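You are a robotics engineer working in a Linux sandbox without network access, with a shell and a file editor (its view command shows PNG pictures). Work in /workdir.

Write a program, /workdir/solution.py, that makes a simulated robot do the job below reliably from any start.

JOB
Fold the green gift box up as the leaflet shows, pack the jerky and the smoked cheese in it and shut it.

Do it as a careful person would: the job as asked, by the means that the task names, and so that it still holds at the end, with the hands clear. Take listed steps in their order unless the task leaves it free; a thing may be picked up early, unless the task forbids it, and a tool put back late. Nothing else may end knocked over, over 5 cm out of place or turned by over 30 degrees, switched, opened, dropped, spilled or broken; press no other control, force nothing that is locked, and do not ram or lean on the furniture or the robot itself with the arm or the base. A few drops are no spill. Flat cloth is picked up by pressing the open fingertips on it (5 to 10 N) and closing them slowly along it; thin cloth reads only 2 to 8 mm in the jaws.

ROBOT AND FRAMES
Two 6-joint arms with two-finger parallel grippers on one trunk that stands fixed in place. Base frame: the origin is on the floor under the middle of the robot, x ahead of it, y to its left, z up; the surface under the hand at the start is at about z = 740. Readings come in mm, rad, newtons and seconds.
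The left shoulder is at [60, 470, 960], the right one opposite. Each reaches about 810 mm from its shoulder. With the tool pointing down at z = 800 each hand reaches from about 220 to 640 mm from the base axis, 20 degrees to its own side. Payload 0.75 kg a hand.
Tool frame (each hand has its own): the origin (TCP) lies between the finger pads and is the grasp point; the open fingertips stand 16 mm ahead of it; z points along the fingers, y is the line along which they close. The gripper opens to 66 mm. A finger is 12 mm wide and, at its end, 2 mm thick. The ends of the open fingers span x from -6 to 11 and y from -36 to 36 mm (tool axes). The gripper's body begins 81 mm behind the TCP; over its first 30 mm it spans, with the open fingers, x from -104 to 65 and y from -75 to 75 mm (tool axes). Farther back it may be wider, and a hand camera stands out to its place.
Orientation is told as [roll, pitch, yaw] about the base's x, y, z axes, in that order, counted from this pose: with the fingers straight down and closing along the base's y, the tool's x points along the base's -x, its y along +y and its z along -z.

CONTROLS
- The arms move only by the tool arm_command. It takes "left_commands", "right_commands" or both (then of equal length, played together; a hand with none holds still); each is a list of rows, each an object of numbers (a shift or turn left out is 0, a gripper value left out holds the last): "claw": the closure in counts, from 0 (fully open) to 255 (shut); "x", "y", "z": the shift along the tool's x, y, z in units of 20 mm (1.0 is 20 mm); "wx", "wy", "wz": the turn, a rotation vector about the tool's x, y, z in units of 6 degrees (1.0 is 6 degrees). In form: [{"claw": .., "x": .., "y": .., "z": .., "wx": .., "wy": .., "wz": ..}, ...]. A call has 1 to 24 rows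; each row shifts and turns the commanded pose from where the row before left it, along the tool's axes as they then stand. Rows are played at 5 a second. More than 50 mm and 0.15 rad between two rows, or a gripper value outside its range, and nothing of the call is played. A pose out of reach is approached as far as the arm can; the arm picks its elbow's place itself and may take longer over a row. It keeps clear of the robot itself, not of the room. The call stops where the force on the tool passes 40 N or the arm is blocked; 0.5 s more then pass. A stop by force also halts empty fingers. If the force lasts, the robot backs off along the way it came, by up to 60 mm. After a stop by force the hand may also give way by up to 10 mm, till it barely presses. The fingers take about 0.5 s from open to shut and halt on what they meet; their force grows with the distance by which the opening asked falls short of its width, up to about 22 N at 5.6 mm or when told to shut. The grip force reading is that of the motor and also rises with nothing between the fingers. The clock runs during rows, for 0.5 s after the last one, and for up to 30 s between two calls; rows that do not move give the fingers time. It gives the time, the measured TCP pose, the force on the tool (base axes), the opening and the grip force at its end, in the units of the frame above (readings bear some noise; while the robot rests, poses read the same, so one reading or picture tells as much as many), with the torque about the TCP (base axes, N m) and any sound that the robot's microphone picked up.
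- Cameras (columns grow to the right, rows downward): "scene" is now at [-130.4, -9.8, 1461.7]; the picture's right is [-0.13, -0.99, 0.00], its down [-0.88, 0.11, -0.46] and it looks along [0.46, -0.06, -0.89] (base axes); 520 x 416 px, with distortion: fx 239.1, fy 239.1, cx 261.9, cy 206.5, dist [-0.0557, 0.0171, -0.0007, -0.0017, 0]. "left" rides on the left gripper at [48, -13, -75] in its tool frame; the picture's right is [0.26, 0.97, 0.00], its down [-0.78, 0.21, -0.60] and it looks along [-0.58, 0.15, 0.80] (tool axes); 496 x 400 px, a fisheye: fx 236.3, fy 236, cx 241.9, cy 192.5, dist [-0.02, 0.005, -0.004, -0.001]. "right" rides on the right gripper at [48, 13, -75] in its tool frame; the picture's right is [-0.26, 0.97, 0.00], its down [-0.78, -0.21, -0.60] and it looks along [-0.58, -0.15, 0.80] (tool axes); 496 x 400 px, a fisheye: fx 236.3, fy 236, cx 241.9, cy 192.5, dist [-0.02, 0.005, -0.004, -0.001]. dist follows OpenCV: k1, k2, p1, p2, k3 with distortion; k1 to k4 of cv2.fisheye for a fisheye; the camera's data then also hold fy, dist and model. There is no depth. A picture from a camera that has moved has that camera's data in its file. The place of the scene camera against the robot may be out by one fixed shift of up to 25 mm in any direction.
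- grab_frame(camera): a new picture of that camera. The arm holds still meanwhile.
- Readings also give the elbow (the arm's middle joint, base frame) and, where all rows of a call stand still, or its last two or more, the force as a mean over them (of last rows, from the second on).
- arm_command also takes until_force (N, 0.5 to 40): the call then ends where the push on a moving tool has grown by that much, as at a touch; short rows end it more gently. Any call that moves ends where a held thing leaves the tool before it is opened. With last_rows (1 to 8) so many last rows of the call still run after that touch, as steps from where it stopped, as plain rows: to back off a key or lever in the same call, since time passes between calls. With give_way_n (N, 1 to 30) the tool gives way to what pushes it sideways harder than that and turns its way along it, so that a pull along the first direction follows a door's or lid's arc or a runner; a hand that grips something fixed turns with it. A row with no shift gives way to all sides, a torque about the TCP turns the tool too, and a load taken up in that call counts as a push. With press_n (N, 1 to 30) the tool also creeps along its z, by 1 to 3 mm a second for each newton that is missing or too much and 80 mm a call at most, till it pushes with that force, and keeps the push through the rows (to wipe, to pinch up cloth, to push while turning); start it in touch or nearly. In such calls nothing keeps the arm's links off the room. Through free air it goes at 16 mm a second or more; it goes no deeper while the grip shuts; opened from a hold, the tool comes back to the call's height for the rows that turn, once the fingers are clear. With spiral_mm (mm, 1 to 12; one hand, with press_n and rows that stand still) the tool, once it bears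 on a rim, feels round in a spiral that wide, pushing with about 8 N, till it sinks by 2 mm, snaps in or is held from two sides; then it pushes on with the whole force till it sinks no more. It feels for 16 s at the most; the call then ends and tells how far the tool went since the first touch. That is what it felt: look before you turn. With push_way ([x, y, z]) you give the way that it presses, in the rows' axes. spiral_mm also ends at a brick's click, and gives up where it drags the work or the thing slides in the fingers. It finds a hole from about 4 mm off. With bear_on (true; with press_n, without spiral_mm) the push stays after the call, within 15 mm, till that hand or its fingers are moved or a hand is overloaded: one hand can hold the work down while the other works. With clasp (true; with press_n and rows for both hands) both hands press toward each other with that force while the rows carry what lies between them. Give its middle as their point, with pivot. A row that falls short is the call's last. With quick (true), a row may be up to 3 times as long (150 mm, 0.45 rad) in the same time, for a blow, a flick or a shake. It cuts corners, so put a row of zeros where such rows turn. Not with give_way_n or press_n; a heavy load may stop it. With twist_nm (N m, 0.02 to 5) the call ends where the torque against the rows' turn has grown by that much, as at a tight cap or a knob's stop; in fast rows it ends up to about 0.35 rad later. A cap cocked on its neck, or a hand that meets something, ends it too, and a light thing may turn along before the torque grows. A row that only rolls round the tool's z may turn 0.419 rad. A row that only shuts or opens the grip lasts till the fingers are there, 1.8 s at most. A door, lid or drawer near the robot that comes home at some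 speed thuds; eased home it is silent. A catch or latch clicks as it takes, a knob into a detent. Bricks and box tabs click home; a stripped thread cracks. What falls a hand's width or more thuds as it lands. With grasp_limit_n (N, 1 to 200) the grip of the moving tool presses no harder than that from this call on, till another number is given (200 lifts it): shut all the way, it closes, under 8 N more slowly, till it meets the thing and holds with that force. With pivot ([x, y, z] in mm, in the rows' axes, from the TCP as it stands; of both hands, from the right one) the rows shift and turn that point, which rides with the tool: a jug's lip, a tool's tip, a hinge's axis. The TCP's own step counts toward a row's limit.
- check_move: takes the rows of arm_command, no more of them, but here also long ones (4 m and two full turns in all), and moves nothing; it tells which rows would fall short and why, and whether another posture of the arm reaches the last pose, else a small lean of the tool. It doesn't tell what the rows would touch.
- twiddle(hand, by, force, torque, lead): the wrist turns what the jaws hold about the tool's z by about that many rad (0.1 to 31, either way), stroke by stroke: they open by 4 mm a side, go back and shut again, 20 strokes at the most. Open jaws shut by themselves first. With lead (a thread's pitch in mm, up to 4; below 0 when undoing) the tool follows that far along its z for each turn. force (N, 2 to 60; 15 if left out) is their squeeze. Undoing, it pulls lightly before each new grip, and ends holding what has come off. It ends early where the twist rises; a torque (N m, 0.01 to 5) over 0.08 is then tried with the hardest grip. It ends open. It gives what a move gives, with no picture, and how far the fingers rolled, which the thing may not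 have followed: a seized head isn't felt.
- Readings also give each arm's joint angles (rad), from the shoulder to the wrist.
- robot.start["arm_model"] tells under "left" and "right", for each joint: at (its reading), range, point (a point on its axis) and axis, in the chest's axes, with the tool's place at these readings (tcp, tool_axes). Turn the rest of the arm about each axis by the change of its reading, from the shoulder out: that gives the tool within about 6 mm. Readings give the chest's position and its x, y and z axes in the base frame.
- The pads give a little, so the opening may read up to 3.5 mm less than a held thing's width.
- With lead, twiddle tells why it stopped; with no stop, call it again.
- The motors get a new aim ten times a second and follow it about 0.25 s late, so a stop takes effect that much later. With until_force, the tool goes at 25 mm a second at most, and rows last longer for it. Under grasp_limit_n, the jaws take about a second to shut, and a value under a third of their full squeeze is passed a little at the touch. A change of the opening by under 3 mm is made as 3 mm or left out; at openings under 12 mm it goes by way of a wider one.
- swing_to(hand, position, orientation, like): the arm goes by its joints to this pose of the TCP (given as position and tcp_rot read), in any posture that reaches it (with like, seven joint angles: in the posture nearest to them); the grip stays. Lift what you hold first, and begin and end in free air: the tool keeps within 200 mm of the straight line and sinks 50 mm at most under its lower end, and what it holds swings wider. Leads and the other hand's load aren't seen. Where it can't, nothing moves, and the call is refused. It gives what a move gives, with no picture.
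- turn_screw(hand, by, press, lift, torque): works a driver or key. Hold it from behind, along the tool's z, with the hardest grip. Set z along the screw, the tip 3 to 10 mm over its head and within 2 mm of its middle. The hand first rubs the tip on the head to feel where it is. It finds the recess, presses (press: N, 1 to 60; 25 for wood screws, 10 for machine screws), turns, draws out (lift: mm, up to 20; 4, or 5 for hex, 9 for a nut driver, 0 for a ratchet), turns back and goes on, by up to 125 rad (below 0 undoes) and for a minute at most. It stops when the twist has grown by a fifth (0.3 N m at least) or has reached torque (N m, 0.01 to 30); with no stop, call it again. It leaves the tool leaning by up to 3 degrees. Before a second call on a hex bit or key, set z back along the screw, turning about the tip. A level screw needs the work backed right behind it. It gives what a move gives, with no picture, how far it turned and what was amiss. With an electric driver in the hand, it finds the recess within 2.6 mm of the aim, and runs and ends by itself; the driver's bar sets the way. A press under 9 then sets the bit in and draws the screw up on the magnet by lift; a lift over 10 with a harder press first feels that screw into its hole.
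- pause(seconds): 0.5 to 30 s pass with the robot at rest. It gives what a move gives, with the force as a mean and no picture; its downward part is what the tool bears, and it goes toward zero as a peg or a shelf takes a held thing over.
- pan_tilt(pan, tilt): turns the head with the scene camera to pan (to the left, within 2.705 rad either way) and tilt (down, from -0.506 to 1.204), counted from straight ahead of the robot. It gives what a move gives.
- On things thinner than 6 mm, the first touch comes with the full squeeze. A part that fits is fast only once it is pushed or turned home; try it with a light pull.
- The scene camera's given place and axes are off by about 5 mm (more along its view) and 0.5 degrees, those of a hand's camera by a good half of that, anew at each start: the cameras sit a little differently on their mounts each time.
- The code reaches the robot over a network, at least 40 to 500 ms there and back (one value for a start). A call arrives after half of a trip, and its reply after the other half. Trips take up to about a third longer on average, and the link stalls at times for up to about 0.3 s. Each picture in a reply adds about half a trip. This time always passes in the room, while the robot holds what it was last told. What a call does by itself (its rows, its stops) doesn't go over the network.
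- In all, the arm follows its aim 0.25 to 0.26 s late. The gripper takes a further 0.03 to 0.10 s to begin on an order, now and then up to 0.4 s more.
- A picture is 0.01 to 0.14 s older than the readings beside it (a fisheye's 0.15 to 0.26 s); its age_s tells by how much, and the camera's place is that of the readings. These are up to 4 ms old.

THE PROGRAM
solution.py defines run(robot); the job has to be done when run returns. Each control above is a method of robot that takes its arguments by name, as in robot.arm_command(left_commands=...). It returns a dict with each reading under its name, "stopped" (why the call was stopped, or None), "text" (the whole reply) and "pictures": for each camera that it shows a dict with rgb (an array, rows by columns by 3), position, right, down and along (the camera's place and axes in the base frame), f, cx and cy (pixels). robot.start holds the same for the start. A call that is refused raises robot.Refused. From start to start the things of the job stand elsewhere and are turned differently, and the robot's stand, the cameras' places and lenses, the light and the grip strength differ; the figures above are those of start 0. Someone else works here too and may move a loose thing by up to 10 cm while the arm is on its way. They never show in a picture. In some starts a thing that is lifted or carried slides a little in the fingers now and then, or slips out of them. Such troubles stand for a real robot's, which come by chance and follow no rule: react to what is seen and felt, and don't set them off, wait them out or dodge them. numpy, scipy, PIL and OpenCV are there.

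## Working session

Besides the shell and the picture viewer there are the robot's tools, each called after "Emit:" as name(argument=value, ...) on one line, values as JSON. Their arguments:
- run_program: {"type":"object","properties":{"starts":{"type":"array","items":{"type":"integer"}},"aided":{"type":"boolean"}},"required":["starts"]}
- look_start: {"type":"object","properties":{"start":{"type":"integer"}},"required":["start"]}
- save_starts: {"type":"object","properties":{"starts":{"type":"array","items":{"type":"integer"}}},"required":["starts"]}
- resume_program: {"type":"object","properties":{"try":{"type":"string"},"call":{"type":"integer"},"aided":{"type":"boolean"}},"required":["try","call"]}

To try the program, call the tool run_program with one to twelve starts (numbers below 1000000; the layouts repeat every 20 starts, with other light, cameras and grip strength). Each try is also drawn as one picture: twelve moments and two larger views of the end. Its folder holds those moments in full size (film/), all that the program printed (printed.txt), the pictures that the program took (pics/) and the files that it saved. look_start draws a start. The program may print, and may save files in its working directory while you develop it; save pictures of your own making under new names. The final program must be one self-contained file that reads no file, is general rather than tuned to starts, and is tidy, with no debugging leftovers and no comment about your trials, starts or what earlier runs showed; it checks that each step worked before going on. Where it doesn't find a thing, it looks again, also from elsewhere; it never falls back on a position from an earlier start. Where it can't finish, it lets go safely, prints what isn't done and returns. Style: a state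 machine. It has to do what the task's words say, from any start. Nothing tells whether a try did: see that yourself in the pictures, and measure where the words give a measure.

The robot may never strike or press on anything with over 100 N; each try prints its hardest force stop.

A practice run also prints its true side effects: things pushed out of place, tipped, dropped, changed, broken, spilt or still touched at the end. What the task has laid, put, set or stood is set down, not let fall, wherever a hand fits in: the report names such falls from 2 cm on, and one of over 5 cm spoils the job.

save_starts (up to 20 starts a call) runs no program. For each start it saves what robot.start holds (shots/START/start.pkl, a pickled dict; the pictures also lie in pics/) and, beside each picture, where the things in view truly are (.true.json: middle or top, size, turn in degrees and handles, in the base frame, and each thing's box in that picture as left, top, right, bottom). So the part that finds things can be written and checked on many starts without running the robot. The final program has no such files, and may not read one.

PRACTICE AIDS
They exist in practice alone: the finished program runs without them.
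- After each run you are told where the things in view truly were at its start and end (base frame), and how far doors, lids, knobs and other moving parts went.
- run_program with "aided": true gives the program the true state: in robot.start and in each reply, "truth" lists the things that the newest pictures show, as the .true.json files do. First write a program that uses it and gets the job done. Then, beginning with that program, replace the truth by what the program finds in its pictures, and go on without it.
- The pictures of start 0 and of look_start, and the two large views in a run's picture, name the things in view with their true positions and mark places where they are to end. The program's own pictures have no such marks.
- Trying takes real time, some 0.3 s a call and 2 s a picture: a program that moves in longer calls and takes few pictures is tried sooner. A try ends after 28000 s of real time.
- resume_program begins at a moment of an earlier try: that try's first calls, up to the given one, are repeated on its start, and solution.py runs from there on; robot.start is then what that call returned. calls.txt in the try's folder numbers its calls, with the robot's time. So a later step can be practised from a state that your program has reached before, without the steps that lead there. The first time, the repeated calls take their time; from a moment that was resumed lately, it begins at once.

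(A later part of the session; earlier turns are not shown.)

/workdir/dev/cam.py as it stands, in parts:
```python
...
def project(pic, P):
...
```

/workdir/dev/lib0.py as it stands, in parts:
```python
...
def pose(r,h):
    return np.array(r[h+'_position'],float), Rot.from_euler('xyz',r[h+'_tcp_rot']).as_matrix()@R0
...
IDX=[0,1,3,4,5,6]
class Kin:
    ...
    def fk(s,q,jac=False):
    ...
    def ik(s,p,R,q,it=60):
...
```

View /workdir/v.png

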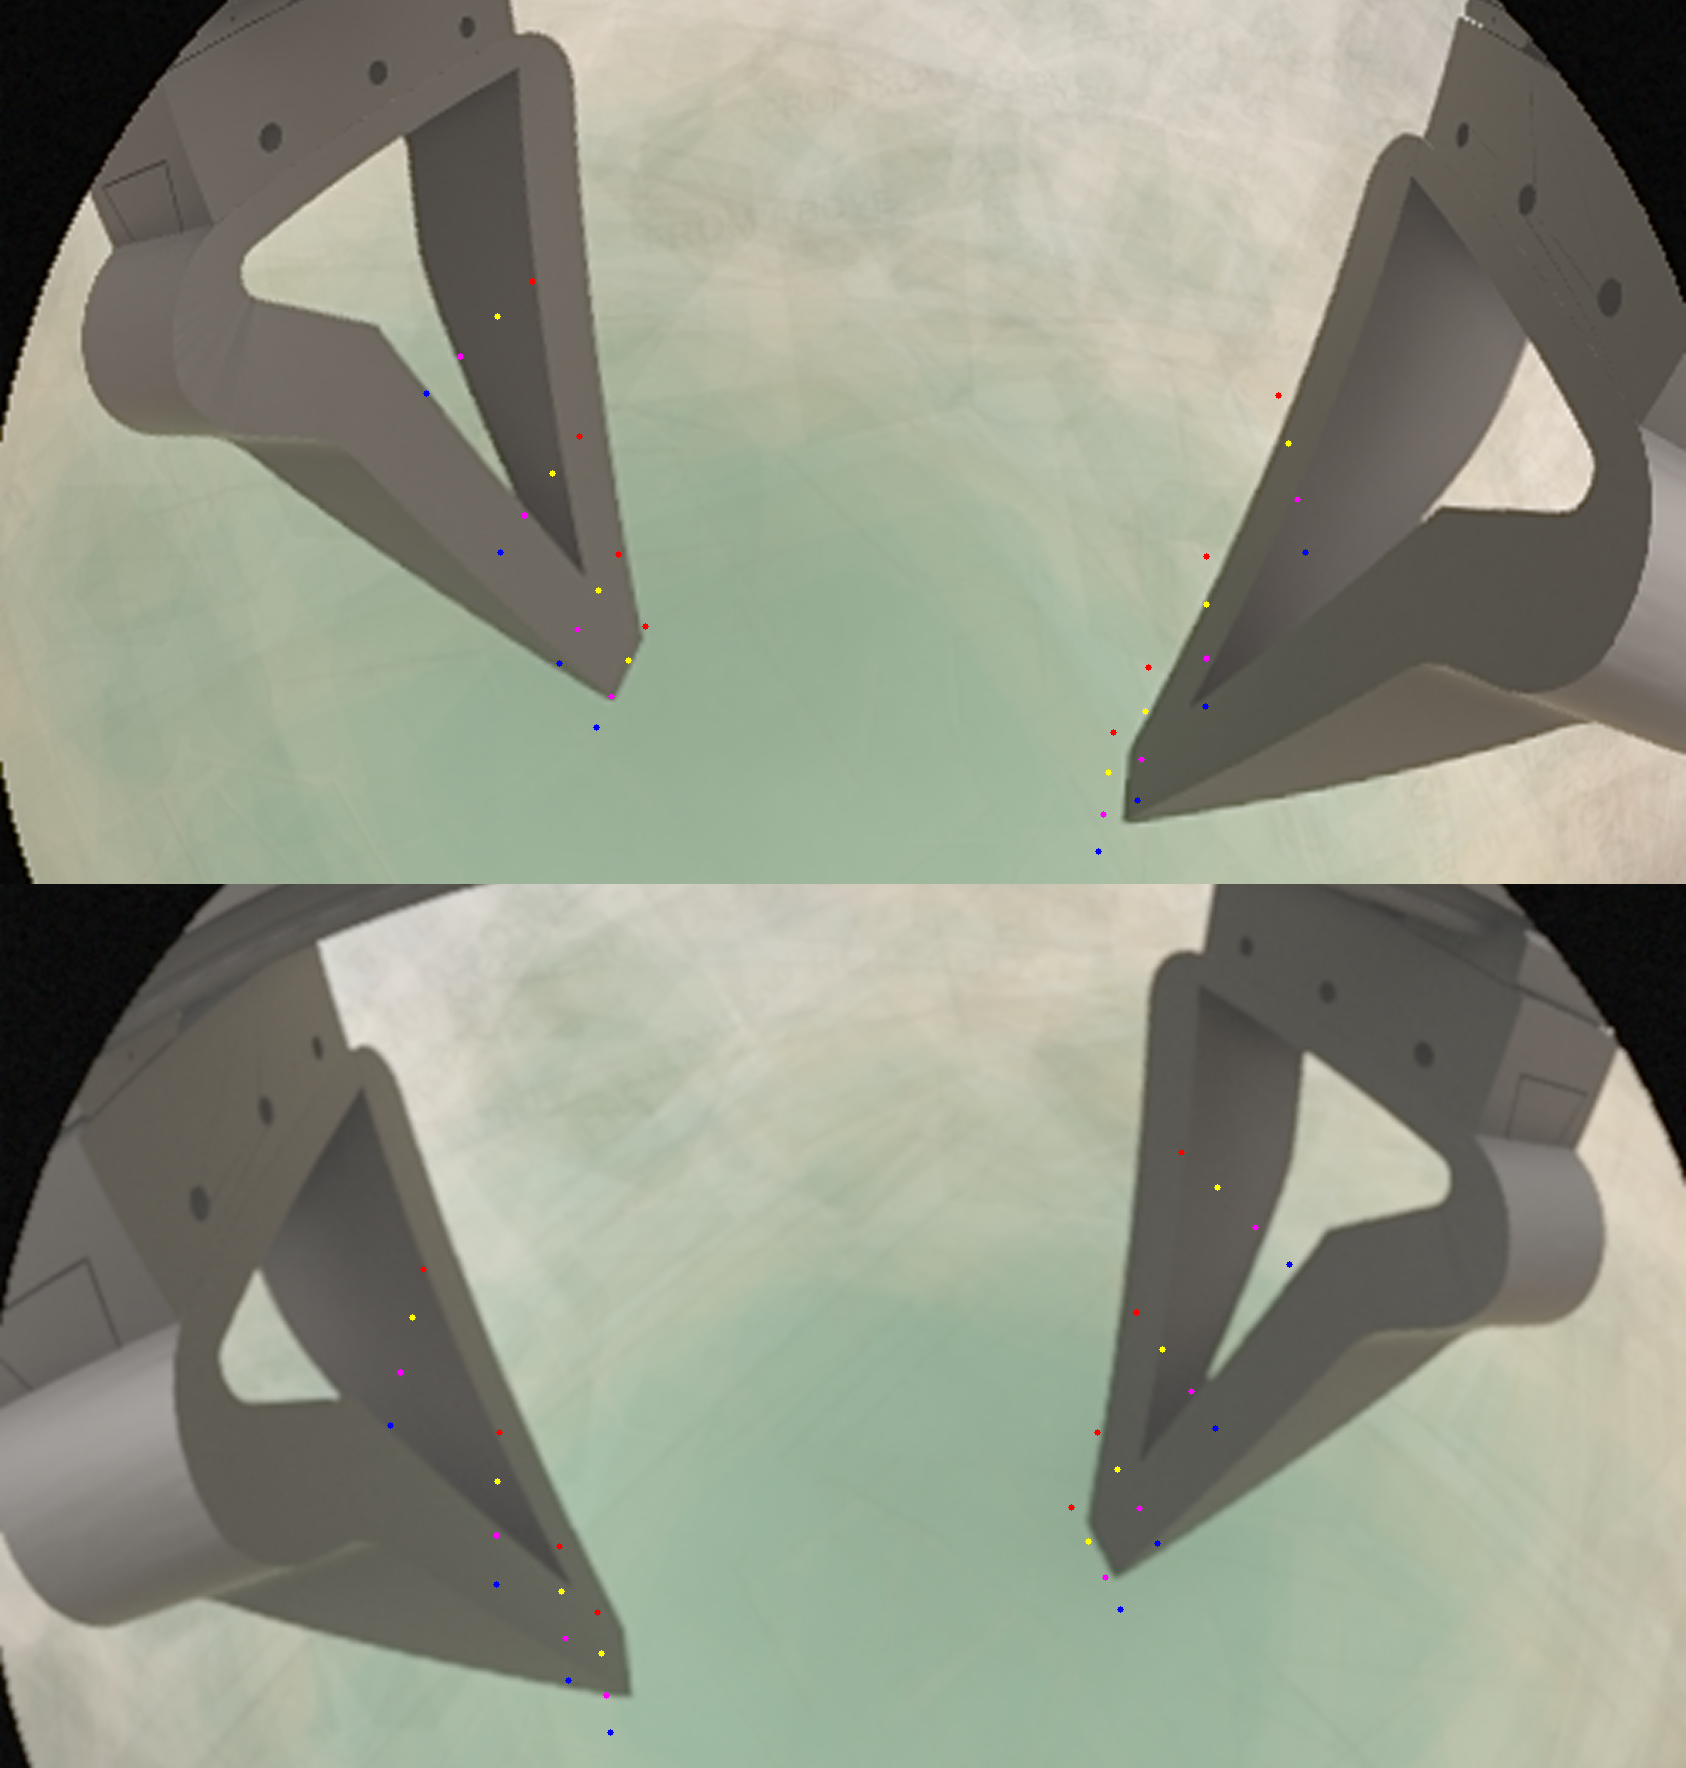

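```bash
cd /workdir; cat > dev/cal0.py <<'E'
import sys,glob; sys.path.insert(0,'/workdir/dev')
from lib0 import *
np.set_printoptions(precision=3,suppress=True,linewidth=200)
out=pickle.load(open('fit004.pkl','rb'))
log=pickle.load(open('runs/004_start0/log.pkl','rb'))
l5=pickle.load(open('runs/005_start0/log.pkl','rb'))
K={h:Kin(log[0][3]['arm_model'][h]) for h in('left','right')}
pics=[r['pictures'][h] for k,h,c,r in log[1:] if k=='pic' and h!='scene']
def sk(a): return np.array([[0,-a[2],a[1]],[a[2],0,-a[0]],[-a[1],a[0],0]])
cal={}
for hand in K:
    A=[];b=[]
    S=np.r_[[.04]*6,[3]*3,[.006]*3,[3]*3]
    for (h,r,x,C,n,m),pic in zip(out,pics):
        if h!=hand: continue
        q=np.array(r[h+'_joint angles'])[IDX];p,R,J,P=K[h].fk(q,True)
        T=np.eye(6);T[:3,3:]=-sk(np.array(pic['position'])-p)
        a=np.hstack([T@J,np.kron(np.eye(2),R),T[:,:3]]); L=np.linalg.cholesky(np.linalg.inv(C+np.diag([.7**2]*3+[.002**2]*3))).T
        A.append(L@a);b.append(L@x)
    r=[r for k,C,r in l5 if k=='press'][5]
    q=np.array(r[hand+'_joint angles'])[IDX];p,R,J,P=K[hand].fk(q,True)
    A.append(np.r_[J[2],np.zeros(6),0,0,1][None]/0.4);b.append([(758.9-p[2])/0.4])
    A=np.vstack(A)*S;b=np.hstack(b)
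    th=np.linalg.solve(A.T@A+np.eye(A.shape[1]),A.T@b)
    print(hand,th*S,np.sqrt(np.mean((A@th-b)**2)),(A@th-b)[-1]); cal[hand]=th*S
pickle.dump(cal,open('dev/cal0.pkl','wb'))
E
python3 dev/cal0.py
cat > dev/lib1.py <<'E'
from lib0 import *
from scipy.spatial.transform import Slerp
np.set_printoptions(precision=1,suppress=True,linewidth=200)
FRIC=np.array([4,11.5,9,2,2,4])*1e-3
SHORT={'left side':'Ls','right side':'Rs','left front ear':'LFe','right front ear':'RFe','left back ear':'LBe','right back ear':'RBe','front wall':'F','wall top':'T','inner wall':'I','back wall':'B','lid':'Lid','left lid wing':'Lw','right lid wing':'Rw','lid flap':'Fl'}
def unit(v): v=np.array(v,float); return v/np.linalg.norm(v)
def frame(z,y):
    z=unit(z); y=np.array(y,float); y=unit(y-z*(y@z)); return np.stack([np.cross(y,z),y,z],1)
class Arm:
    def __init__(s,name,r,model,cal):
        s.name=name; s.k=Kin(model); s.dq=cal[:6]; s.shift=cal[12:15]
        s.read(r); s.cmd=pose(r,name); s.qd=s.q.copy(); s.dir=np.zeros(6); s.bias=np.array([0,-5.5,0,0,0,0])*1e-3; s.claw=0
    def read(s,r):
        s.q=np.array(r[s.name+'_joint angles'])[IDX]; s.q=s.k.ik(*pose(r,s.name),s.q)[0]
        s.open=r[s.name+'_opening']; s.F=np.array(r.get(s.name+'_mean force',r[s.name+'_ft_force']))
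    def tip(s,q=None):
        p,R=s.k.fk((s.q if q is None else q)+s.dq); return p+s.shift+16*R[:,2],R
    def goal(s): return s.tip(s.qd)
    def row(s,p,R,claw=None):
        q,e=s.k.ik(p-16*R[:,2]-s.shift,R,s.qd+s.dq); q=q-s.dq
        if e>1: print('UNREACH',s.name,p,e)
        d=q-s.qd; s.dir=np.clip(s.dir+d/0.0015,-1,1); s.qd=q
        return s.row_q(claw)
    def row_q(s,claw=None):
        p1,R1=s.k.fk(s.qd+s.bias+s.dir*FRIC); p0,R0_=s.cmd; s.cmd=(p1,R1)
        d=R0_.T@(p1-p0)/20; w=np.degrees(Rot.from_matrix(R0_.T@R1).as_rotvec())/6
        if claw is not None: s.claw=claw
        return dict(x=float(d[0]),y=float(d[1]),z=float(d[2]),wx=float(w[0]),wy=float(w[1]),wz=float(w[2]),claw=float(s.claw))
def line(a,b,step,astep=0.1):
    rv=Rot.from_matrix(a[1].T@b[1]).as_rotvec()
    n=int(max(1,np.ceil(np.linalg.norm(b[0]-a[0])/step),np.ceil(np.linalg.norm(rv)/astep)))
    return [(a[0]+(b[0]-a[0])*t,a[1]@Rot.from_rotvec(rv*t).as_matrix()) for t in np.arange(1,n+1)/n]
class Bot:
    def __init__(s,robot,cal=None):
        s.robot=robot; r=robot.start; s.n=0; s.T={}; s.pics=[]
        if 'arm_model' in r and r['clock']==0:
            s.arms={h:Arm(h,r,r['arm_model'][h],cal[h]) for h in('left','right')}; s.truth(r)
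            b=s.T['green gift box']; s.setbox(b['centre'],b['yaw'])
        else:
            src=open('/workdir/dev/resume.txt').read().split()
            st=pickle.load(open(f'/workdir/runs/{src[0]}/state_{src[1]}.pkl','rb')); s.__dict__.update(st)
        s.L=s.arms['left']; s.R=s.arms['right']
    def mark(s,tag):
        pickle.dump({k:v for k,v in s.__dict__.items() if k not in('robot','pics')},open(f'state_{s.n}.pkl','wb')); print('MARK',tag,s.n)
    def setbox(s,c,yaw): s.c=np.array([c[0],c[1],740.]); s.Rb=Rot.from_euler('z',yaw,degrees=True).as_matrix()
    def rebox(s): b=s.T['green gift box']; s.setbox(b['centre'],b['yaw'])
    def W(s,p,R): return s.c+s.Rb@np.array(p,float), s.Rb@R
    def B(s,p): return s.Rb.T@(p-s.c)
    def truth(s,r):
        for t in r.get('truth',[]): s.T[t['name']]=t
        s.seen=[t['name'] for t in r.get('truth',[])]
    def call(s,f,**kw):
        r=getattr(s.robot,f)(**kw); s.n+=1; s.truth(r)
        if 'left_position' in r:
            for a in s.arms.values(): a.read(r)
            s.last=r
        return r
    def play(s,paths,wait=1,**kw):
        n=max(len(p) for p in paths.values())
        for i in range(0,n,22):
            m=min(22,n-i); rows={}
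            for a,P in paths.items():
                rows[a.name+'_commands']=[a.row(*P[j]) if j<len(P) else {} for j in range(i,i+m)]+([{}]*wait if i+m==n else [])
            r=s.call('arm_command',**rows,**kw)
            if r['stopped']:
                print('STOP',r['stopped'])
                for a in s.arms.values(): a.cmd=pose(r,a.name); a.qd=a.q.copy(); a.dir*=0
                break
        return r
    def go(s,a,pts,step=30,claw=None,wait=1,**kw):
        cur=a.goal(); P=[]
        for p,R in pts:
            nx=s.W(p,R); P+=line(cur,nx,step); cur=nx
        if claw is not None: a.claw=claw
        return s.play({a:P},wait,**kw)
    def trim(s,a,n=1):
        for i in range(n):
            s.call('pause',seconds=0.5)
            e=a.qd-a.q; a.bias+=e
            r=s.call('arm_command',**{a.name+'_commands':[a.row_q(),{},{}]})
    def look(s,cam):
        r=s.call('grab_frame',camera=cam); return r['pictures'][cam]
    def show(s,tag,*arms):
        t=f'{s.n:3d} {tag:8s}'
        for a in arms: t+=f' {a.name[0]} goal{s.B(a.goal()[0])} tip{s.B(a.tip()[0])} F{(s.Rb.T@a.F).round().astype(int)} o{a.open:.0f}'
        b=s.T['green gift box']; t+=f" box{s.B(np.array(b['centre'])).round().astype(int)} y{b['yaw']:.0f} t{b['tilt']:.0f} "
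        t+=' '.join(f"{v}={s.T[k]['now']:.0f}"+('' if k in s.seen else '?') for k,v in ((('green gift box '+k),v) for k,v in SHORT.items()) if k in s.T and abs(s.T[k]['now'])>0.6)
        snd=[l for l in s.last['text'].split('\n') if 'sound' in l or 'click' in l]
        print(t,*snd)
E
cat > solution.py <<'E'
import sys; sys.path.insert(0,'/workdir/dev')
from lib1 import *
def run(robot):
    b=Bot(robot,pickle.load(open('/workdir/dev/cal0.pkl','rb'))); L,R=b.L,b.R
    b.setbox([337.8,15.6],1.15)
    OR=frame([0,.5,-.87],[-1,0,0]); OL=frame([0,-.34,-.94],[1,0,0])
    b.go(L,[([60,150,200],OL)]); b.go(R,[([0,-150,150],OR),([0,-110,20],OR)],claw=255); b.trim(R); b.show('hover',R)
    b.go(R,[([0,-110,0],OR)],step=5); b.show('press',R)
    b.go(R,[([0,-110,-3],OR)],step=5); b.show('press',R)
    b.go(L,[([147-33,60,60],OL),([147-33,60,15],OL)]); b.trim(L); b.show('hover',L)
    b.look('scene'); b.look('left'); b.mark('ready')
    # tilt so that only the outer finger touches
    OL=frame([-.26,-.34,-.94],[1,0,0]); y=OL[:,1]
    def P(u,z): return (np.array([u,60,z])-33*y,OL)
    b.go(L,[P(147,15)],step=5); b.trim(L); b.show('hover',L); print(P(147,15)[0])
    for z in (6,3,1): b.go(L,[P(147,z)],step=3); b.show('down',L)
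    b.look('left')
    for u in (143,140,137,134): b.go(L,[P(u,1)],step=2); b.show('in',L)
    b.look('left')
    for th in (5,10,15,20,30,40):
        t=np.radians(th); b.go(L,[P(86.5+48*np.cos(t),1+53*np.sin(t))],step=3); b.show(f'arc{th}',L)
    b.look('left')
    b.go(L,[P(150,36)],step=3); b.show('rel',L); b.call('pause',seconds=3); b.show('rel',L)
    b.look('left'); b.look('scene'); b.mark('end')
E
```

```text
left [-0.021 -0.003  0.008  0.043 -0.011  0.029  0.713  1.322  2.381 -0.     0.001 -0.001 -2.492  0.802  0.387] 0.9409230365710096 -0.31010897899134304
right [-0.003  0.     0.005  0.025  0.008  0.04   3.441  1.863 -3.651 -0.005 -0.006  0.001  5.4   -0.619  1.642] 0.8452443666577709 0.7322219396541394
```

Emit:
run_program(starts=[0], aided=true)

```text
start 0: the program ran to its end; ended at 49 s after 35 calls; force stops 0; side effects: jerky box front is still touched; picture: runs/006_start0/film.png
truly, at the start (base frame, mm): green gift box middle [338.0, 16.0, 741.0], turned 1.0 degrees; jerky middle [381.0, -315.0, 750.0], turned 174.0 degrees; green gift box inside top [338.0, 17.0, 743.0], turned 1.0 degrees; smoked cheese middle [466.0, -228.0, 751.0], turned 161.0 degrees; green gift box left side middle [224.0, 14.0, 741.0], turned to -0.0 degrees (shut 90.0, open 0.0); green gift box back wall middle [336.0, 124.0, 741.0], turned to -0.0 degrees (shut 90.0, open 0.0); green gift box left back ear middle [223.0, 122.0, 741.0], turned to 0.0 degrees (shut 90.0, open 0.0); green gift box front wall middle [339.0, -93.0, 741.0], turned to -0.0 degrees (shut 90.0, open 0.0); green gift box left front ear middle [226.0, -93.0, 741.0], turned to -0.0 degrees (shut 90.0, open 0.0); condenser middle [408.0, -513.0, 748.0], turned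 -90.0 degrees; green gift box wall top middle [340.0, -122.0, 741.0], turned to -0.0 degrees (shut 90.0, open 0.0); breaker points middle [333.0, -513.0, 748.0], turned -90.0 degrees; green gift box right side middle [451.0, 17.0, 741.0], turned to -0.0 degrees (shut 90.0, open 0.0); green gift box inner wall middle [340.0, -152.0, 741.0], turned to -0.0 degrees (shut 90.0, open 0.0); green gift box right back ear middle [449.0, 125.0, 741.0], turned to 0.0 degrees (shut 90.0, open 0.0); green gift box right front ear middle [452.0, -90.0, 741.0], turned to -0.0 degrees (shut 90.0, open 0.0)
truly, at the end (base frame, mm): green gift box middle [338.0, 21.0, 742.0], turned 2.0 degrees; jerky middle [381.0, -315.0, 750.0], turned 174.0 degrees; green gift box inside top [338.0, 23.0, 743.0], turned 2.0 degrees; smoked cheese middle [466.0, -228.0, 751.0], turned 161.0 degrees; green gift box front wall middle [342.0, -87.0, 741.0], turned to -0.0 degrees (shut 90.0, open 0.0); green gift box wall top middle [343.0, -117.0, 741.0], turned to 0.2 degrees (shut 90.0, open 0.0); green gift box inner wall middle [343.0, -146.0, 742.0], turned to -0.0 degrees (shut 90.0, open 0.0); green gift box right back ear middle [448.0, 132.0, 742.0], turned to 0.0 degrees (shut 90.0, open 0.0); green gift box right side middle [451.0, 25.0, 742.0], turned to -0.0 degrees (shut 90.0, open 0.0); green gift box right front ear middle [455.0, -83.0, 742.0], turned to 0.0 degrees (shut 90.0, open 0.0); green gift box left front ear middle [229.0, -90.0, 742.0], turned to 0.0 degrees (shut 90.0, open 0.0); green gift box back wall middle [335.0, 130.0, 742.0], turned to -0.0 degrees (shut 90.0, open 0.0); gift box leaflet middle [604.0, 35.0, 873.0], turned -91.0 degrees; green gift box left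 side middle [225.0, 18.0, 742.0], turned to 0.0 degrees (shut 90.0, open 0.0); green gift box right lid wing middle [434.0, 239.0, 742.0], turned to 0.0 degrees (shut 90.0, open 0.0); green gift box lid middle [332.0, 232.0, 741.0], turned to 0.0 degrees (shut 90.0, open 0.0)
truly, parts that move: green gift box left side turns from 90 (shut) to 0 (open) degrees: -0 at the start, -0 to -0 on the way, 0 at the end; green gift box back wall turns from 90 (shut) to 0 (open) degrees: -0 at the start, -0 to -0 on the way, -0 at the end; green gift box left back ear turns from 90 (shut) to 0 (open) degrees: 0 at the start, 0 to 0 on the way, -0 at the end; green gift box front wall turns from 90 (shut) to 0 (open) degrees: -0 at the start, -0 to -0 on the way, -0 at the end; green gift box left front ear turns from 90 (shut) to 0 (open) degrees: -0 at the start, -0 to -0 on the way, 0 at the end; green gift box wall top turns from 90 (shut) to 0 (open) degrees: -0 at the start, -0 to 0.2 on the way, 0.2 at the end; green gift box right side turns from 90 (shut) to 0 (open) degrees: -0 at the start, -0 to -0 on the way, -0 at the end; green gift box inner wall turns from 90 (shut) to 0 (open) degrees: -0 at the start, -0 to -0 on the way, -0 at the end
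  5 hover    r goal[   0. -110.   20.] tip[   0.6 -107.1   21.1] F[-3 -3  3] o0 box[0 0 1] y1 t0 
  6 press    r goal[   0. -110.    0.] tip[   1.1 -105.1    7.6] F[-7 -9 15] o0 box[0 1 2] y1 t0 
  7 press    r goal[   0. -110.   -3.] tip[   1.8 -103.6    7.7] F[-7 -9 19] o0 box[1 3 2] y1 t0 
 10 hover    l goal[114.  60.  15.] tip[109.7  61.4  11.4] F[-8  7  3] o66 box[1 4 2] y1 t0 
MARK ready 12
 15 hover    l goal[115.1  62.8  22.8] tip[116.8  62.4  23.2] F[-7  4  3] o66 box[1 4 2] y1 t0 
[115.1  62.8  22.8]
 16 down     l goal[115.1  62.8  13.8] tip[117.8  59.7  17.7] F[-9  8  6] o66 box[2 4 2] y1 t0 
 17 down     l goal[115.1  62.8  10.8] tip[118.2  59.6  16. ] F[-10   7   7] o66 box[2 4 2] y1 t0 
 18 down     l goal[115.1  62.8   8.8] tip[117.5  59.4  13.8] F[-12   8   6] o66 box[2 4 2] y1 t0 
 20 in       l goal[111.1  62.8   8.8] tip[114.6  61.   11. ] F[13 -9 -3] o66 box[2 4 2] y1 t0 
 21 in       l goal[108.1  62.8   8.8] tip[112.6  62.   11.1] F[ 13 -10  -2] o66 box[2 4 2] y1 t0 
 22 in       l goal[105.1  62.8   8.8] tip[110.7  62.7  10.9] F[13 -9 -2] o66 box[2 4 2] y1 t0 
 23 in       l goal[102.1  62.8   8.8] tip[109.1  63.4  11. ] F[14 -8 -3] o66 box[2 4 2] y1 t0 
 25 arc5     l goal[102.4  62.8  13.4] tip[107.9  64.2  12.1] F[15 -8 -5] o66 box[1 5 2] y1 t0 
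 26 arc10    l goal[101.8  62.8  18. ] tip[103.3  65.3  14.2] F[11 -9 -4] o66 box[0 5 1] y2 t0 
 27 arc15    l goal[100.9  62.8  22.5] tip[98.1 63.8 16.4] F[ 9 -7 -6] o66 box[0 5 2] y2 t0 
 28 arc20    l goal[99.7 62.8 26.9] tip[98.4 63.4 21.3] F[12 -8 -5] o66 box[0 5 2] y2 t0 
 29 arc30    l goal[96.1 62.8 35.3] tip[93.9 62.8 30.2] F[12 -9 -6] o66 box[0 5 2] y2 t0 
 30 arc40    l goal[91.3 62.8 42.9] tip[89.3 64.  37.9] F[ 11 -10  -5] o66 box[0 5 2] y2 t0 
 32 rel      l goal[118.1  62.8  43.8] tip[118.3  61.5  42.8] F[-13   9   1] o66 box[0 5 2] y2 t0 
 33 rel      l goal[118.1  62.8  43.8] tip[118.8  61.5  42.9] F[-11   8   2] o66 box[0 5 2] y2 t0 
MARK end 35
```

```bash
cd /workdir; cat $(ls -d runs/* | tail -1)/printed.txt
```

```text
  5 hover    r goal[   0. -110.   20.] tip[   0.6 -107.1   21.1] F[-3 -3  3] o0 box[0 0 1] y1 t0 
  6 press    r goal[   0. -110.    0.] tip[   1.1 -105.1    7.6] F[-7 -9 15] o0 box[0 1 2] y1 t0 
  7 press    r goal[   0. -110.   -3.] tip[   1.8 -103.6    7.7] F[-7 -9 19] o0 box[1 3 2] y1 t0 
 10 hover    l goal[114.  60.  15.] tip[109.7  61.4  11.4] F[-8  7  3] o66 box[1 4 2] y1 t0 
MARK ready 12
 15 hover    l goal[115.1  62.8  22.8] tip[116.8  62.4  23.2] F[-7  4  3] o66 box[1 4 2] y1 t0 
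[115.1  62.8  22.8]
 16 down     l goal[115.1  62.8  13.8] tip[117.8  59.7  17.7] F[-9  8  6] o66 box[2 4 2] y1 t0 
 17 down     l goal[115.1  62.8  10.8] tip[118.2  59.6  16. ] F[-10   7   7] o66 box[2 4 2] y1 t0 
 18 down     l goal[115.1  62.8   8.8] tip[117.5  59.4  13.8] F[-12   8   6] o66 box[2 4 2] y1 t0 
 20 in       l goal[111.1  62.8   8.8] tip[114.6  61.   11. ] F[13 -9 -3] o66 box[2 4 2] y1 t0 
 21 in       l goal[108.1  62.8   8.8] tip[112.6  62.   11.1] F[ 13 -10  -2] o66 box[2 4 2] y1 t0 
 22 in       l goal[105.1  62.8   8.8] tip[110.7  62.7  10.9] F[13 -9 -2] o66 box[2 4 2] y1 t0 
 23 in       l goal[102.1  62.8   8.8] tip[109.1  63.4  11. ] F[14 -8 -3] o66 box[2 4 2] y1 t0 
 25 arc5     l goal[102.4  62.8  13.4] tip[107.9  64.2  12.1] F[15 -8 -5] o66 box[1 5 2] y1 t0 
 26 arc10    l goal[101.8  62.8  18. ] tip[103.3  65.3  14.2] F[11 -9 -4] o66 box[0 5 1] y2 t0 
 27 arc15    l goal[100.9  62.8  22.5] tip[98.1 63.8 16.4] F[ 9 -7 -6] o66 box[0 5 2] y2 t0 
 28 arc20    l goal[99.7 62.8 26.9] tip[98.4 63.4 21.3] F[12 -8 -5] o66 box[0 5 2] y2 t0 
 29 arc30    l goal[96.1 62.8 35.3] tip[93.9 62.8 30.2] F[12 -9 -6] o66 box[0 5 2] y2 t0 
 30 arc40    l goal[91.3 62.8 42.9] tip[89.3 64.  37.9] F[ 11 -10  -5] o66 box[0 5 2] y2 t0 
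 32 rel      l goal[118.1  62.8  43.8] tip[118.3  61.5  42.8] F[-13   9   1] o66 box[0 5 2] y2 t0 
 33 rel      l goal[118.1  62.8  43.8] tip[118.8  61.5  42.9] F[-11   8   2] o66 box[0 5 2] y2 t0 
MARK end 35
```

```bash
cd /workdir; cat > dev/mont.py <<'E'
import sys,glob,cv2,numpy as np,os
run=sys.argv[1] if len(sys.argv)>1 and sys.argv[1]!='-' else sorted(glob.glob('runs/*'))[-1]
if not os.path.isdir(run): run=glob.glob(f'runs/{run}_*')[0]
sel=sys.argv[2] if len(sys.argv)>2 else ':'
cols=int(sys.argv[3]) if len(sys.argv)>3 else 3
sc=float(sys.argv[4]) if len(sys.argv)>4 else 1
F=[f for f in sorted(glob.glob(run+'/pics/*.png')) if not os.path.basename(f).startswith('000')]
F=eval('F['+sel+']') if ':' in sel else [F[int(i)] for i in sel.split(',')]
ims=[]
for f in F:
    im=cv2.imread(f)
    if 'scene' in f:
        import json; sys.path.insert(0,'/workdir/dev'); from cam import project
        j=json.load(open(f[:-3]+'json')); u,v=project(j,[350,50,790.]); u=int(np.clip(u-124,0,520-248)); v=int(np.clip(v-110,0,216))
        im=cv2.resize(im[v:v+200,u:u+248],(496,400),interpolation=cv2.INTER_CUBIC)
    else: im=im[::-1,::-1]
    im=(255*(im/255.)**0.75).astype(np.uint8)
    im=cv2.resize(im,None,fx=sc,fy=sc,interpolation=cv2.INTER_CUBIC if sc>=1 else cv2.INTER_AREA)
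    cv2.putText(im,os.path.basename(f)[:-4],(5,20),0,.6,(0,0,255),2); ims.append(im)
while len(ims)%cols: ims.append(ims[0]*0)
cv2.imwrite('v.png',np.vstack([np.hstack(ims[i:i+cols]) for i in range(0,len(ims),cols)]))
E
python3 dev/mont.py - 0:6
```

```text
(no output)
```

View /workdir/v.png

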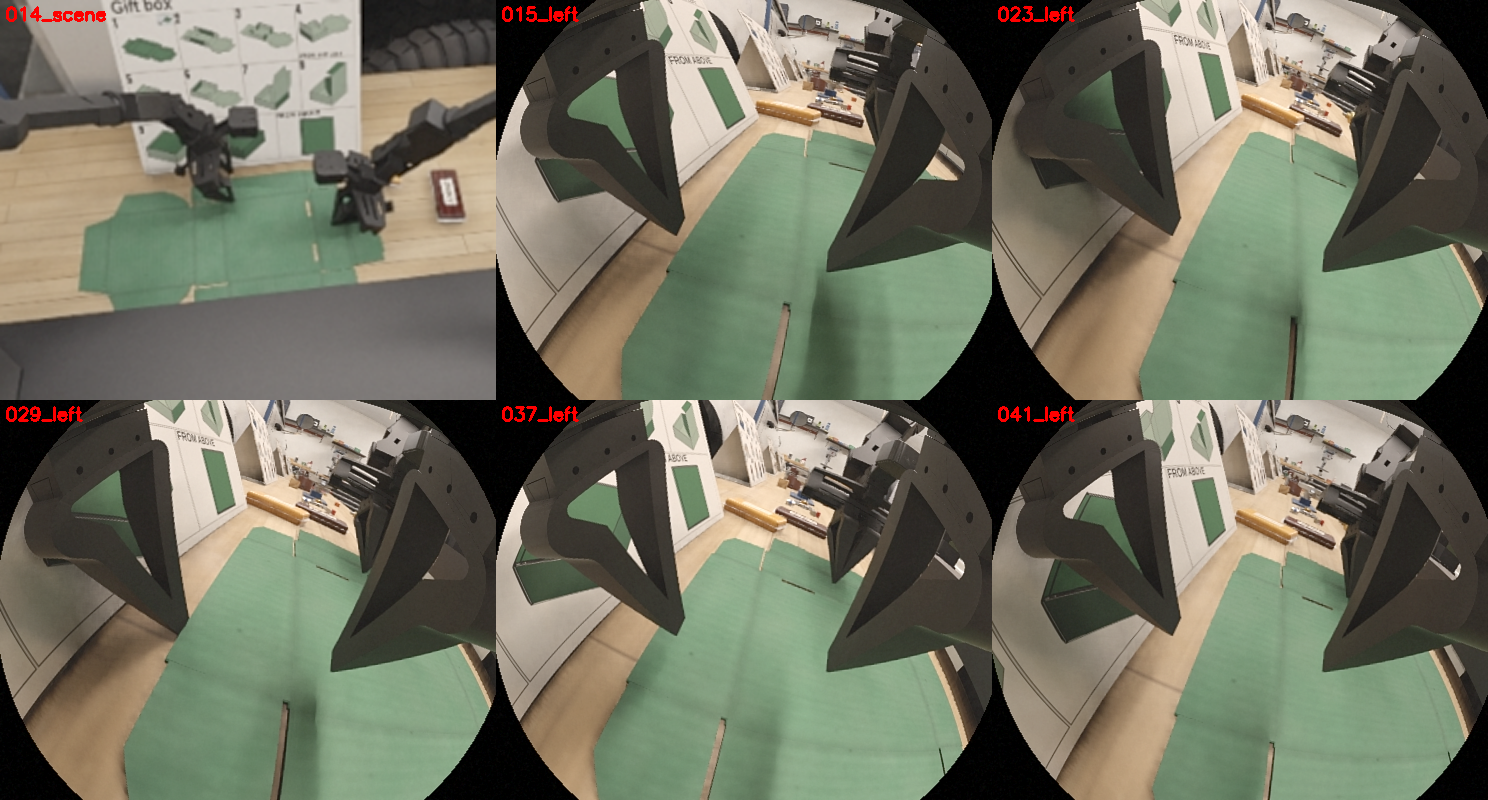

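```bash
cd /workdir; python3 - <<'E'
s=open('dev/lib1.py').read()
s=s.replace("FRIC=","KP=np.array([43,265,227,78,37,10.4])\nFRIC=")
s=s.replace("s.claw=0\n","s.claw=0; s.push=np.zeros(3)\n")
s=s.replace("def row(s,p,R,claw=None):","def row(s,p,R,push=None,claw=None):\n        if push is not None: s.push=np.array(push,float)")
s=s.replace("p1,R1=s.k.fk(s.qd+s.bias+s.dir*FRIC);","""p,R,J,_=s.k.fk(s.qd,True); Jt=(J[:3]+np.cross(J[3:].T,16*R[:,2]).T)/1000
        p1,R1=s.k.fk(s.qd+s.bias+s.dir*FRIC+Jt.T@s.push/KP);""")
s=s.replace("""        for p,R in pts:
            nx=s.W(p,R); P+=line(cur,nx,step); cur=nx
""","""        f0=a.push
        for p,R,*f in pts:
            nx=s.W(p,R); Q=line(cur,nx,step); cur=nx
            f1=s.Rb@np.array(f[0],float) if f else np.zeros(3)
            Q+=[Q[-1]]*int(max(0,np.ceil(np.linalg.norm(f1-f0)/2.5)-len(Q)))
            P+=[(p,R,f0+(f1-f0)*(i+1)/len(Q)) for i,(p,R) in enumerate(Q)]; f0=f1
""")
s=s.replace("t+=f' {a.name[0]} goal{s.B(a.goal()[0])} tip{s.B(a.tip()[0])} F{(s.Rb.T@a.F).round().astype(int)} o{a.open:.0f}'","t+=f' {a.name[0]} tip{s.B(a.tip()[0])} e{s.Rb.T@(a.tip()[0]-a.goal()[0])} F{(s.Rb.T@a.F).round().astype(int)} o{a.open:.0f}'+(f' qe{((a.k.ik(*a.cmd,a.q)[0]-a.q)*1000).round().astype(int)}' if qe else '')")
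s=s.replace("def show(s,tag,*arms):","def show(s,tag,*arms,qe=False):")
open('dev/lib1.py','w').write(s)
E
cat > solution.py <<'E'
import sys; sys.path.insert(0,'/workdir/dev')
from lib1 import *
def run(robot):
    b=Bot(robot,pickle.load(open('/workdir/dev/cal0.pkl','rb'))); L,R=b.L,b.R
    b.setbox([337.8,15.6],1.15)
    OR=frame([0,.5,-.87],[-1,0,0]); OL=frame([-.1,-.26,-.94],[1,0,0]); y=OL[:,1]
    def P(u,z,f=(0,0,0)): return (np.array([u,80,z])-33*y,OL,f)
    b.go(L,[([60,150,200],OL)]); b.go(R,[([0,-150,150],OR),([0,-100,20],OR)],claw=255); b.trim(R)
    b.go(R,[([0,-100,6],OR),([0,-100,6],OR,[0,0,-15])],step=5); b.show('press',R,qe=True)
    b.go(L,[P(148,60),P(148,15)]); b.trim(L); b.show('hover',L,qe=True)
    b.go(L,[P(148,2,[0,0,-3])],step=3); b.show('down',L,qe=True); b.mark('ready')
    for f in (2,4,7): b.go(L,[P(140,2,[-f,0,-2])],step=2,wait=3); b.show('in',L,qe=True)
    b.look('left')
    for th in (2,5,8,12,20,30,40):
        t=np.radians(th); b.go(L,[P(86.5+53*np.cos(t),2+53*np.sin(t),[-7*np.cos(t),0,-7*np.sin(t)+2])],step=3,wait=3); b.show(f'arc{th}',L,qe=True)
    b.look('left')
    b.go(L,[P(135,36),P(150,36)],step=3); b.show('rel',L); b.call('pause',seconds=3); b.show('rel',L)
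    b.look('left'); b.mark('end')
E
```

```text
(no output)
```

Emit:
run_program(starts=[0], aided=true)

```text
start 0: the program ran to its end; ended at 47 s after 25 calls; force stops 0; side effects: jerky box front is still touched; picture: runs/007_start0/film.png
truly, at the start (base frame, mm): green gift box middle [338.0, 16.0, 741.0], turned 1.0 degrees; jerky middle [381.0, -315.0, 750.0], turned 174.0 degrees; green gift box inside top [338.0, 17.0, 743.0], turned 1.0 degrees; smoked cheese middle [466.0, -228.0, 751.0], turned 161.0 degrees; green gift box left side middle [224.0, 14.0, 741.0], turned to -0.0 degrees (shut 90.0, open 0.0); green gift box back wall middle [336.0, 124.0, 741.0], turned to -0.0 degrees (shut 90.0, open 0.0); green gift box left back ear middle [223.0, 122.0, 741.0], turned to 0.0 degrees (shut 90.0, open 0.0); green gift box front wall middle [339.0, -93.0, 741.0], turned to -0.0 degrees (shut 90.0, open 0.0); green gift box left front ear middle [226.0, -93.0, 741.0], turned to -0.0 degrees (shut 90.0, open 0.0); condenser middle [408.0, -513.0, 748.0], turned -90.0 degrees; green gift box wall top middle [340.0, -122.0, 741.0], turned to -0.0 degrees (shut 90.0, open 0.0); breaker points middle [333.0, -513.0, 748.0], turned -90.0 degrees; green gift box right side middle [451.0, 17.0, 741.0], turned to -0.0 degrees (shut 90.0, open 0.0); green gift box inner wall middle [340.0, -152.0, 741.0], turned to -0.0 degrees (shut 90.0, open 0.0); green gift box right back ear middle [449.0, 125.0, 741.0], turned to 0.0 degrees (shut 90.0, open 0.0); green gift box right front ear middle [452.0, -90.0, 741.0], turned to -0.0 degrees (shut 90.0, open 0.0)
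truly, at the end (base frame, mm): green gift box middle [327.0, 18.0, 742.0], turned 5.0 degrees; jerky middle [381.0, -315.0, 750.0], turned 174.0 degrees; green gift box inside top [327.0, 20.0, 743.0], turned 5.0 degrees; smoked cheese middle [466.0, -228.0, 751.0], turned 161.0 degrees; green gift box front wall middle [337.0, -90.0, 741.0], turned to -0.0 degrees (shut 90.0, open 0.0); green gift box wall top middle [340.0, -120.0, 741.0], turned to 0.1 degrees (shut 90.0, open 0.0); green gift box inner wall middle [343.0, -149.0, 742.0], turned to -0.0 degrees (shut 90.0, open 0.0); green gift box right back ear middle [430.0, 135.0, 742.0], turned to 0.0 degrees (shut 90.0, open 0.0); green gift box right side middle [440.0, 28.0, 742.0], turned to -0.0 degrees (shut 90.0, open 0.0); green gift box right front ear middle [450.0, -79.0, 742.0], turned to 0.0 degrees (shut 90.0, open 0.0); green gift box left front ear middle [225.0, -100.0, 742.0], turned to 0.0 degrees (shut 90.0, open 0.0); gift box leaflet middle [598.0, 36.0, 873.0], turned -91.0 degrees; green gift box back wall middle [317.0, 126.0, 742.0], turned to -0.0 degrees (shut 90.0, open 0.0); green gift box right lid wing middle [410.0, 241.0, 742.0], turned to 0.0 degrees (shut 90.0, open 0.0); green gift box left side middle [215.0, 8.0, 742.0], turned to 0.0 degrees (shut 90.0, open 0.0); green gift box lid middle [308.0, 228.0, 742.0], turned to 0.0 degrees (shut 90.0, open 0.0)
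truly, parts that move: green gift box left side turns from 90 (shut) to 0 (open) degrees: -0 at the start, -0 to -0 on the way, 0 at the end; green gift box back wall turns from 90 (shut) to 0 (open) degrees: -0 at the start, -0 to -0 on the way, -0 at the end; green gift box left back ear turns from 90 (shut) to 0 (open) degrees: 0 at the start, 0 to 0 on the way, 0 at the end; green gift box front wall turns from 90 (shut) to 0 (open) degrees: -0 at the start, -0 to -0 on the way, -0 at the end; green gift box left front ear turns from 90 (shut) to 0 (open) degrees: -0 at the start, -0 to -0 on the way, 0 at the end; green gift box wall top turns from 90 (shut) to 0 (open) degrees: -0 at the start, -0 to 0.1 on the way, 0.1 at the end; green gift box right side turns from 90 (shut) to 0 (open) degrees: -0 at the start, -0 to -0 on the way, -0 at the end; green gift box inner wall turns from 90 (shut) to 0 (open) degrees: -0 at the start, -0 to -0 on the way, -0 at the end
  6 press    r tip[  2.6 -98.1   7.6] e[2.6 1.9 1.6] F[-2 -4 17] o0 qe[  8  31  19  20   1 -21] box[0 1 2] y1 t0 
  9 hover    l tip[114.2  80.1  15.1] e[-1.  -0.8 -3.2] F[-1  1  1] o66 qe[-1 -5  9 -9 -2 -5] box[0 1 2] y1 t0 
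 10 down     l tip[113.8  80.3   5.4] e[-1.3 -0.6  0.1] F[-1  0  6] o66 qe[-1  7 10 -9 -9  1] box[0 1 2] y1 t0 
MARK ready 10
 11 in       l tip[106.5  80.2   5.5] e[-0.7 -0.7  0.2] F[12 -7 -4] o66 qe[ 18 -17  14 -10   3   7] box[0 1 2] y1 t0 
 12 in       l tip[100.2  75.8   5.8] e[-7.  -5.1  0.6] F[12 -6 -4] o66 qe[ 21 -13  14  -4   9   3] box[-4  1  2] y3 t0 
 13 in       l tip[91.3 71.8  6.4] e[-15.8  -9.1   1.1] F[ 8 -2 -2] o66 qe[ 33 -11  20  -2   5   4] box[-11   3   1] y5 t0 
 15 arc2     l tip[75.4 60.8  9.8] e[-31.2 -20.1   2.7] F[ 7 -6 -3] o66 qe[  2 -16  13  -9  -5   3] box[-11   3   2] y5 t0 
 16 arc5     l tip[74.6 61.2  9.7] e[-31.9 -19.7  -0.1] F[ 9 -9 -5] o66 qe[  1 -20  12 -12   0   5] box[-11   3   2] y5 t0 
 17 arc8     l tip[73.3 62.7 10.8] e[-32.9 -18.2  -1.8] F[ 9 -9 -6] o66 qe[  1 -21  11 -11  -3   6] box[-11   3   2] y5 t0 
 18 arc12    l tip[72.4 63.6 13.3] e[-33.1 -17.3  -3. ] F[ 7 -7 -5] o66 qe[  1 -23  12 -11  -6   8] box[-11   3   2] y5 t0 
 19 arc20    l tip[71.6 64.2 19.3] e[-31.8 -16.7  -4.1] F[ 9 -8 -5] o66 qe[  1 -23  12 -14  -2  14] box[-11   3   2] y5 t0 
 20 arc30    l tip[70.7 66.8 26.9] e[-28.8 -14.1  -4.8] F[10 -9 -5] o66 qe[  2 -23  12 -11  -2  11] box[-11   3   2] y5 t0 
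 21 arc40    l tip[67.7 70.2 33.2] e[-26.5 -10.7  -6.1] F[ 9 -8 -5] o66 qe[  3 -22  11  -9  -5   7] box[-11   3   2] y5 t0 
 23 rel      l tip[119.4  80.   42.7] e[ 2.2 -0.9  3.5] F[-10   7   3] o66 box[-11   3   2] y5 t0 
 24 rel      l tip[119.9  79.8  43. ] e[ 2.7 -1.1  3.8] F[-9  7  2] o66 box[-11   3   2] y5 t0 
MARK end 25
```

```bash
cd /workdir; cat > solution.py <<'E'
import sys; sys.path.insert(0,'/workdir/dev')
from lib1 import *
def run(robot):
    b=Bot(robot,pickle.load(open('/workdir/dev/cal0.pkl','rb'))); L,R=b.L,b.R
    b.setbox([337.8,15.6],1.15)
    # straddle on the far side
    def S(phi,o,f,z=3,ui=77):
        t=np.radians(phi); O=frame([np.sin(t),-.15,-np.cos(t)],[np.cos(t),0,np.sin(t)])
        return (np.array([ui,60,z])+o/2*O[:,1],O,[0,0,-f])
    b.go(L,[S(-2,66,0,150),S(-2,66,0,15)]); b.trim(L); b.show('hover',L)
    b.go(L,[S(-2,66,0,4),S(-2,66,10,4)],step=3,wait=3); b.show('press',L); b.look('left')
    L.claw=255; b.play({L:[(*b.W(*S(-2,63,10,4)[:2]),L.push)]*3},wait=5,grasp_limit_n=6); b.show('close',L); b.look('left')
    for phi in (2,6,12,20,30):
        t=np.radians(phi+2); d=9.5; o=d*np.cos(t)+np.sqrt(53.2**2-(d*np.sin(t))**2)
        b.go(L,[S(phi,o,10,4)],step=2,wait=2); b.show(f'roll{phi}',L)
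    b.look('left')
    b.go(L,[S(30,66,0,4)],claw=0,wait=4); b.show('open',L)
    b.go(L,[S(10,66,0,100)]); b.show('up',L); b.rebox()
    # wedge at the inner wall
    OL=frame([0,-.26,-.97],[1,0,0])
    b.go(L,[([0,20,100],OL),([0,20,15],OL)],claw=255); b.go(L,[([0,20,4],OL),([0,20,4],OL,[0,0,-15])],step=4); b.show('press',L)
    a=np.radians(50); OR=frame([0,np.sin(a),-np.cos(a)],[0,np.cos(a),np.sin(a)])
    def P(v,z,f=(0,0,0)): return (np.array([0,v,z])+33*OR[:,1],OR,f)
    b.go(R,[P(-200,150),P(-200,15)]); b.trim(R); b.show('hover',R)
    b.go(R,[P(-200,1.5),P(-200,1.5,[0,0,-3])],step=3,wait=2); b.show('down',R); b.look('right'); b.mark('ready')
    for v,f in ((-191,1),(-191,3),(-191,5),(-191,7)): b.go(R,[P(v,1.5,[0,f,-3])],step=2,wait=3); b.show('in',R)
    b.look('right')
    for z in (3,6,10,20): b.go(R,[P(-191,z,[0,6,1])],step=2,wait=2); b.show('lift',R)
    b.look('right'); b.mark('end')
E
```

```text
(no output)
```

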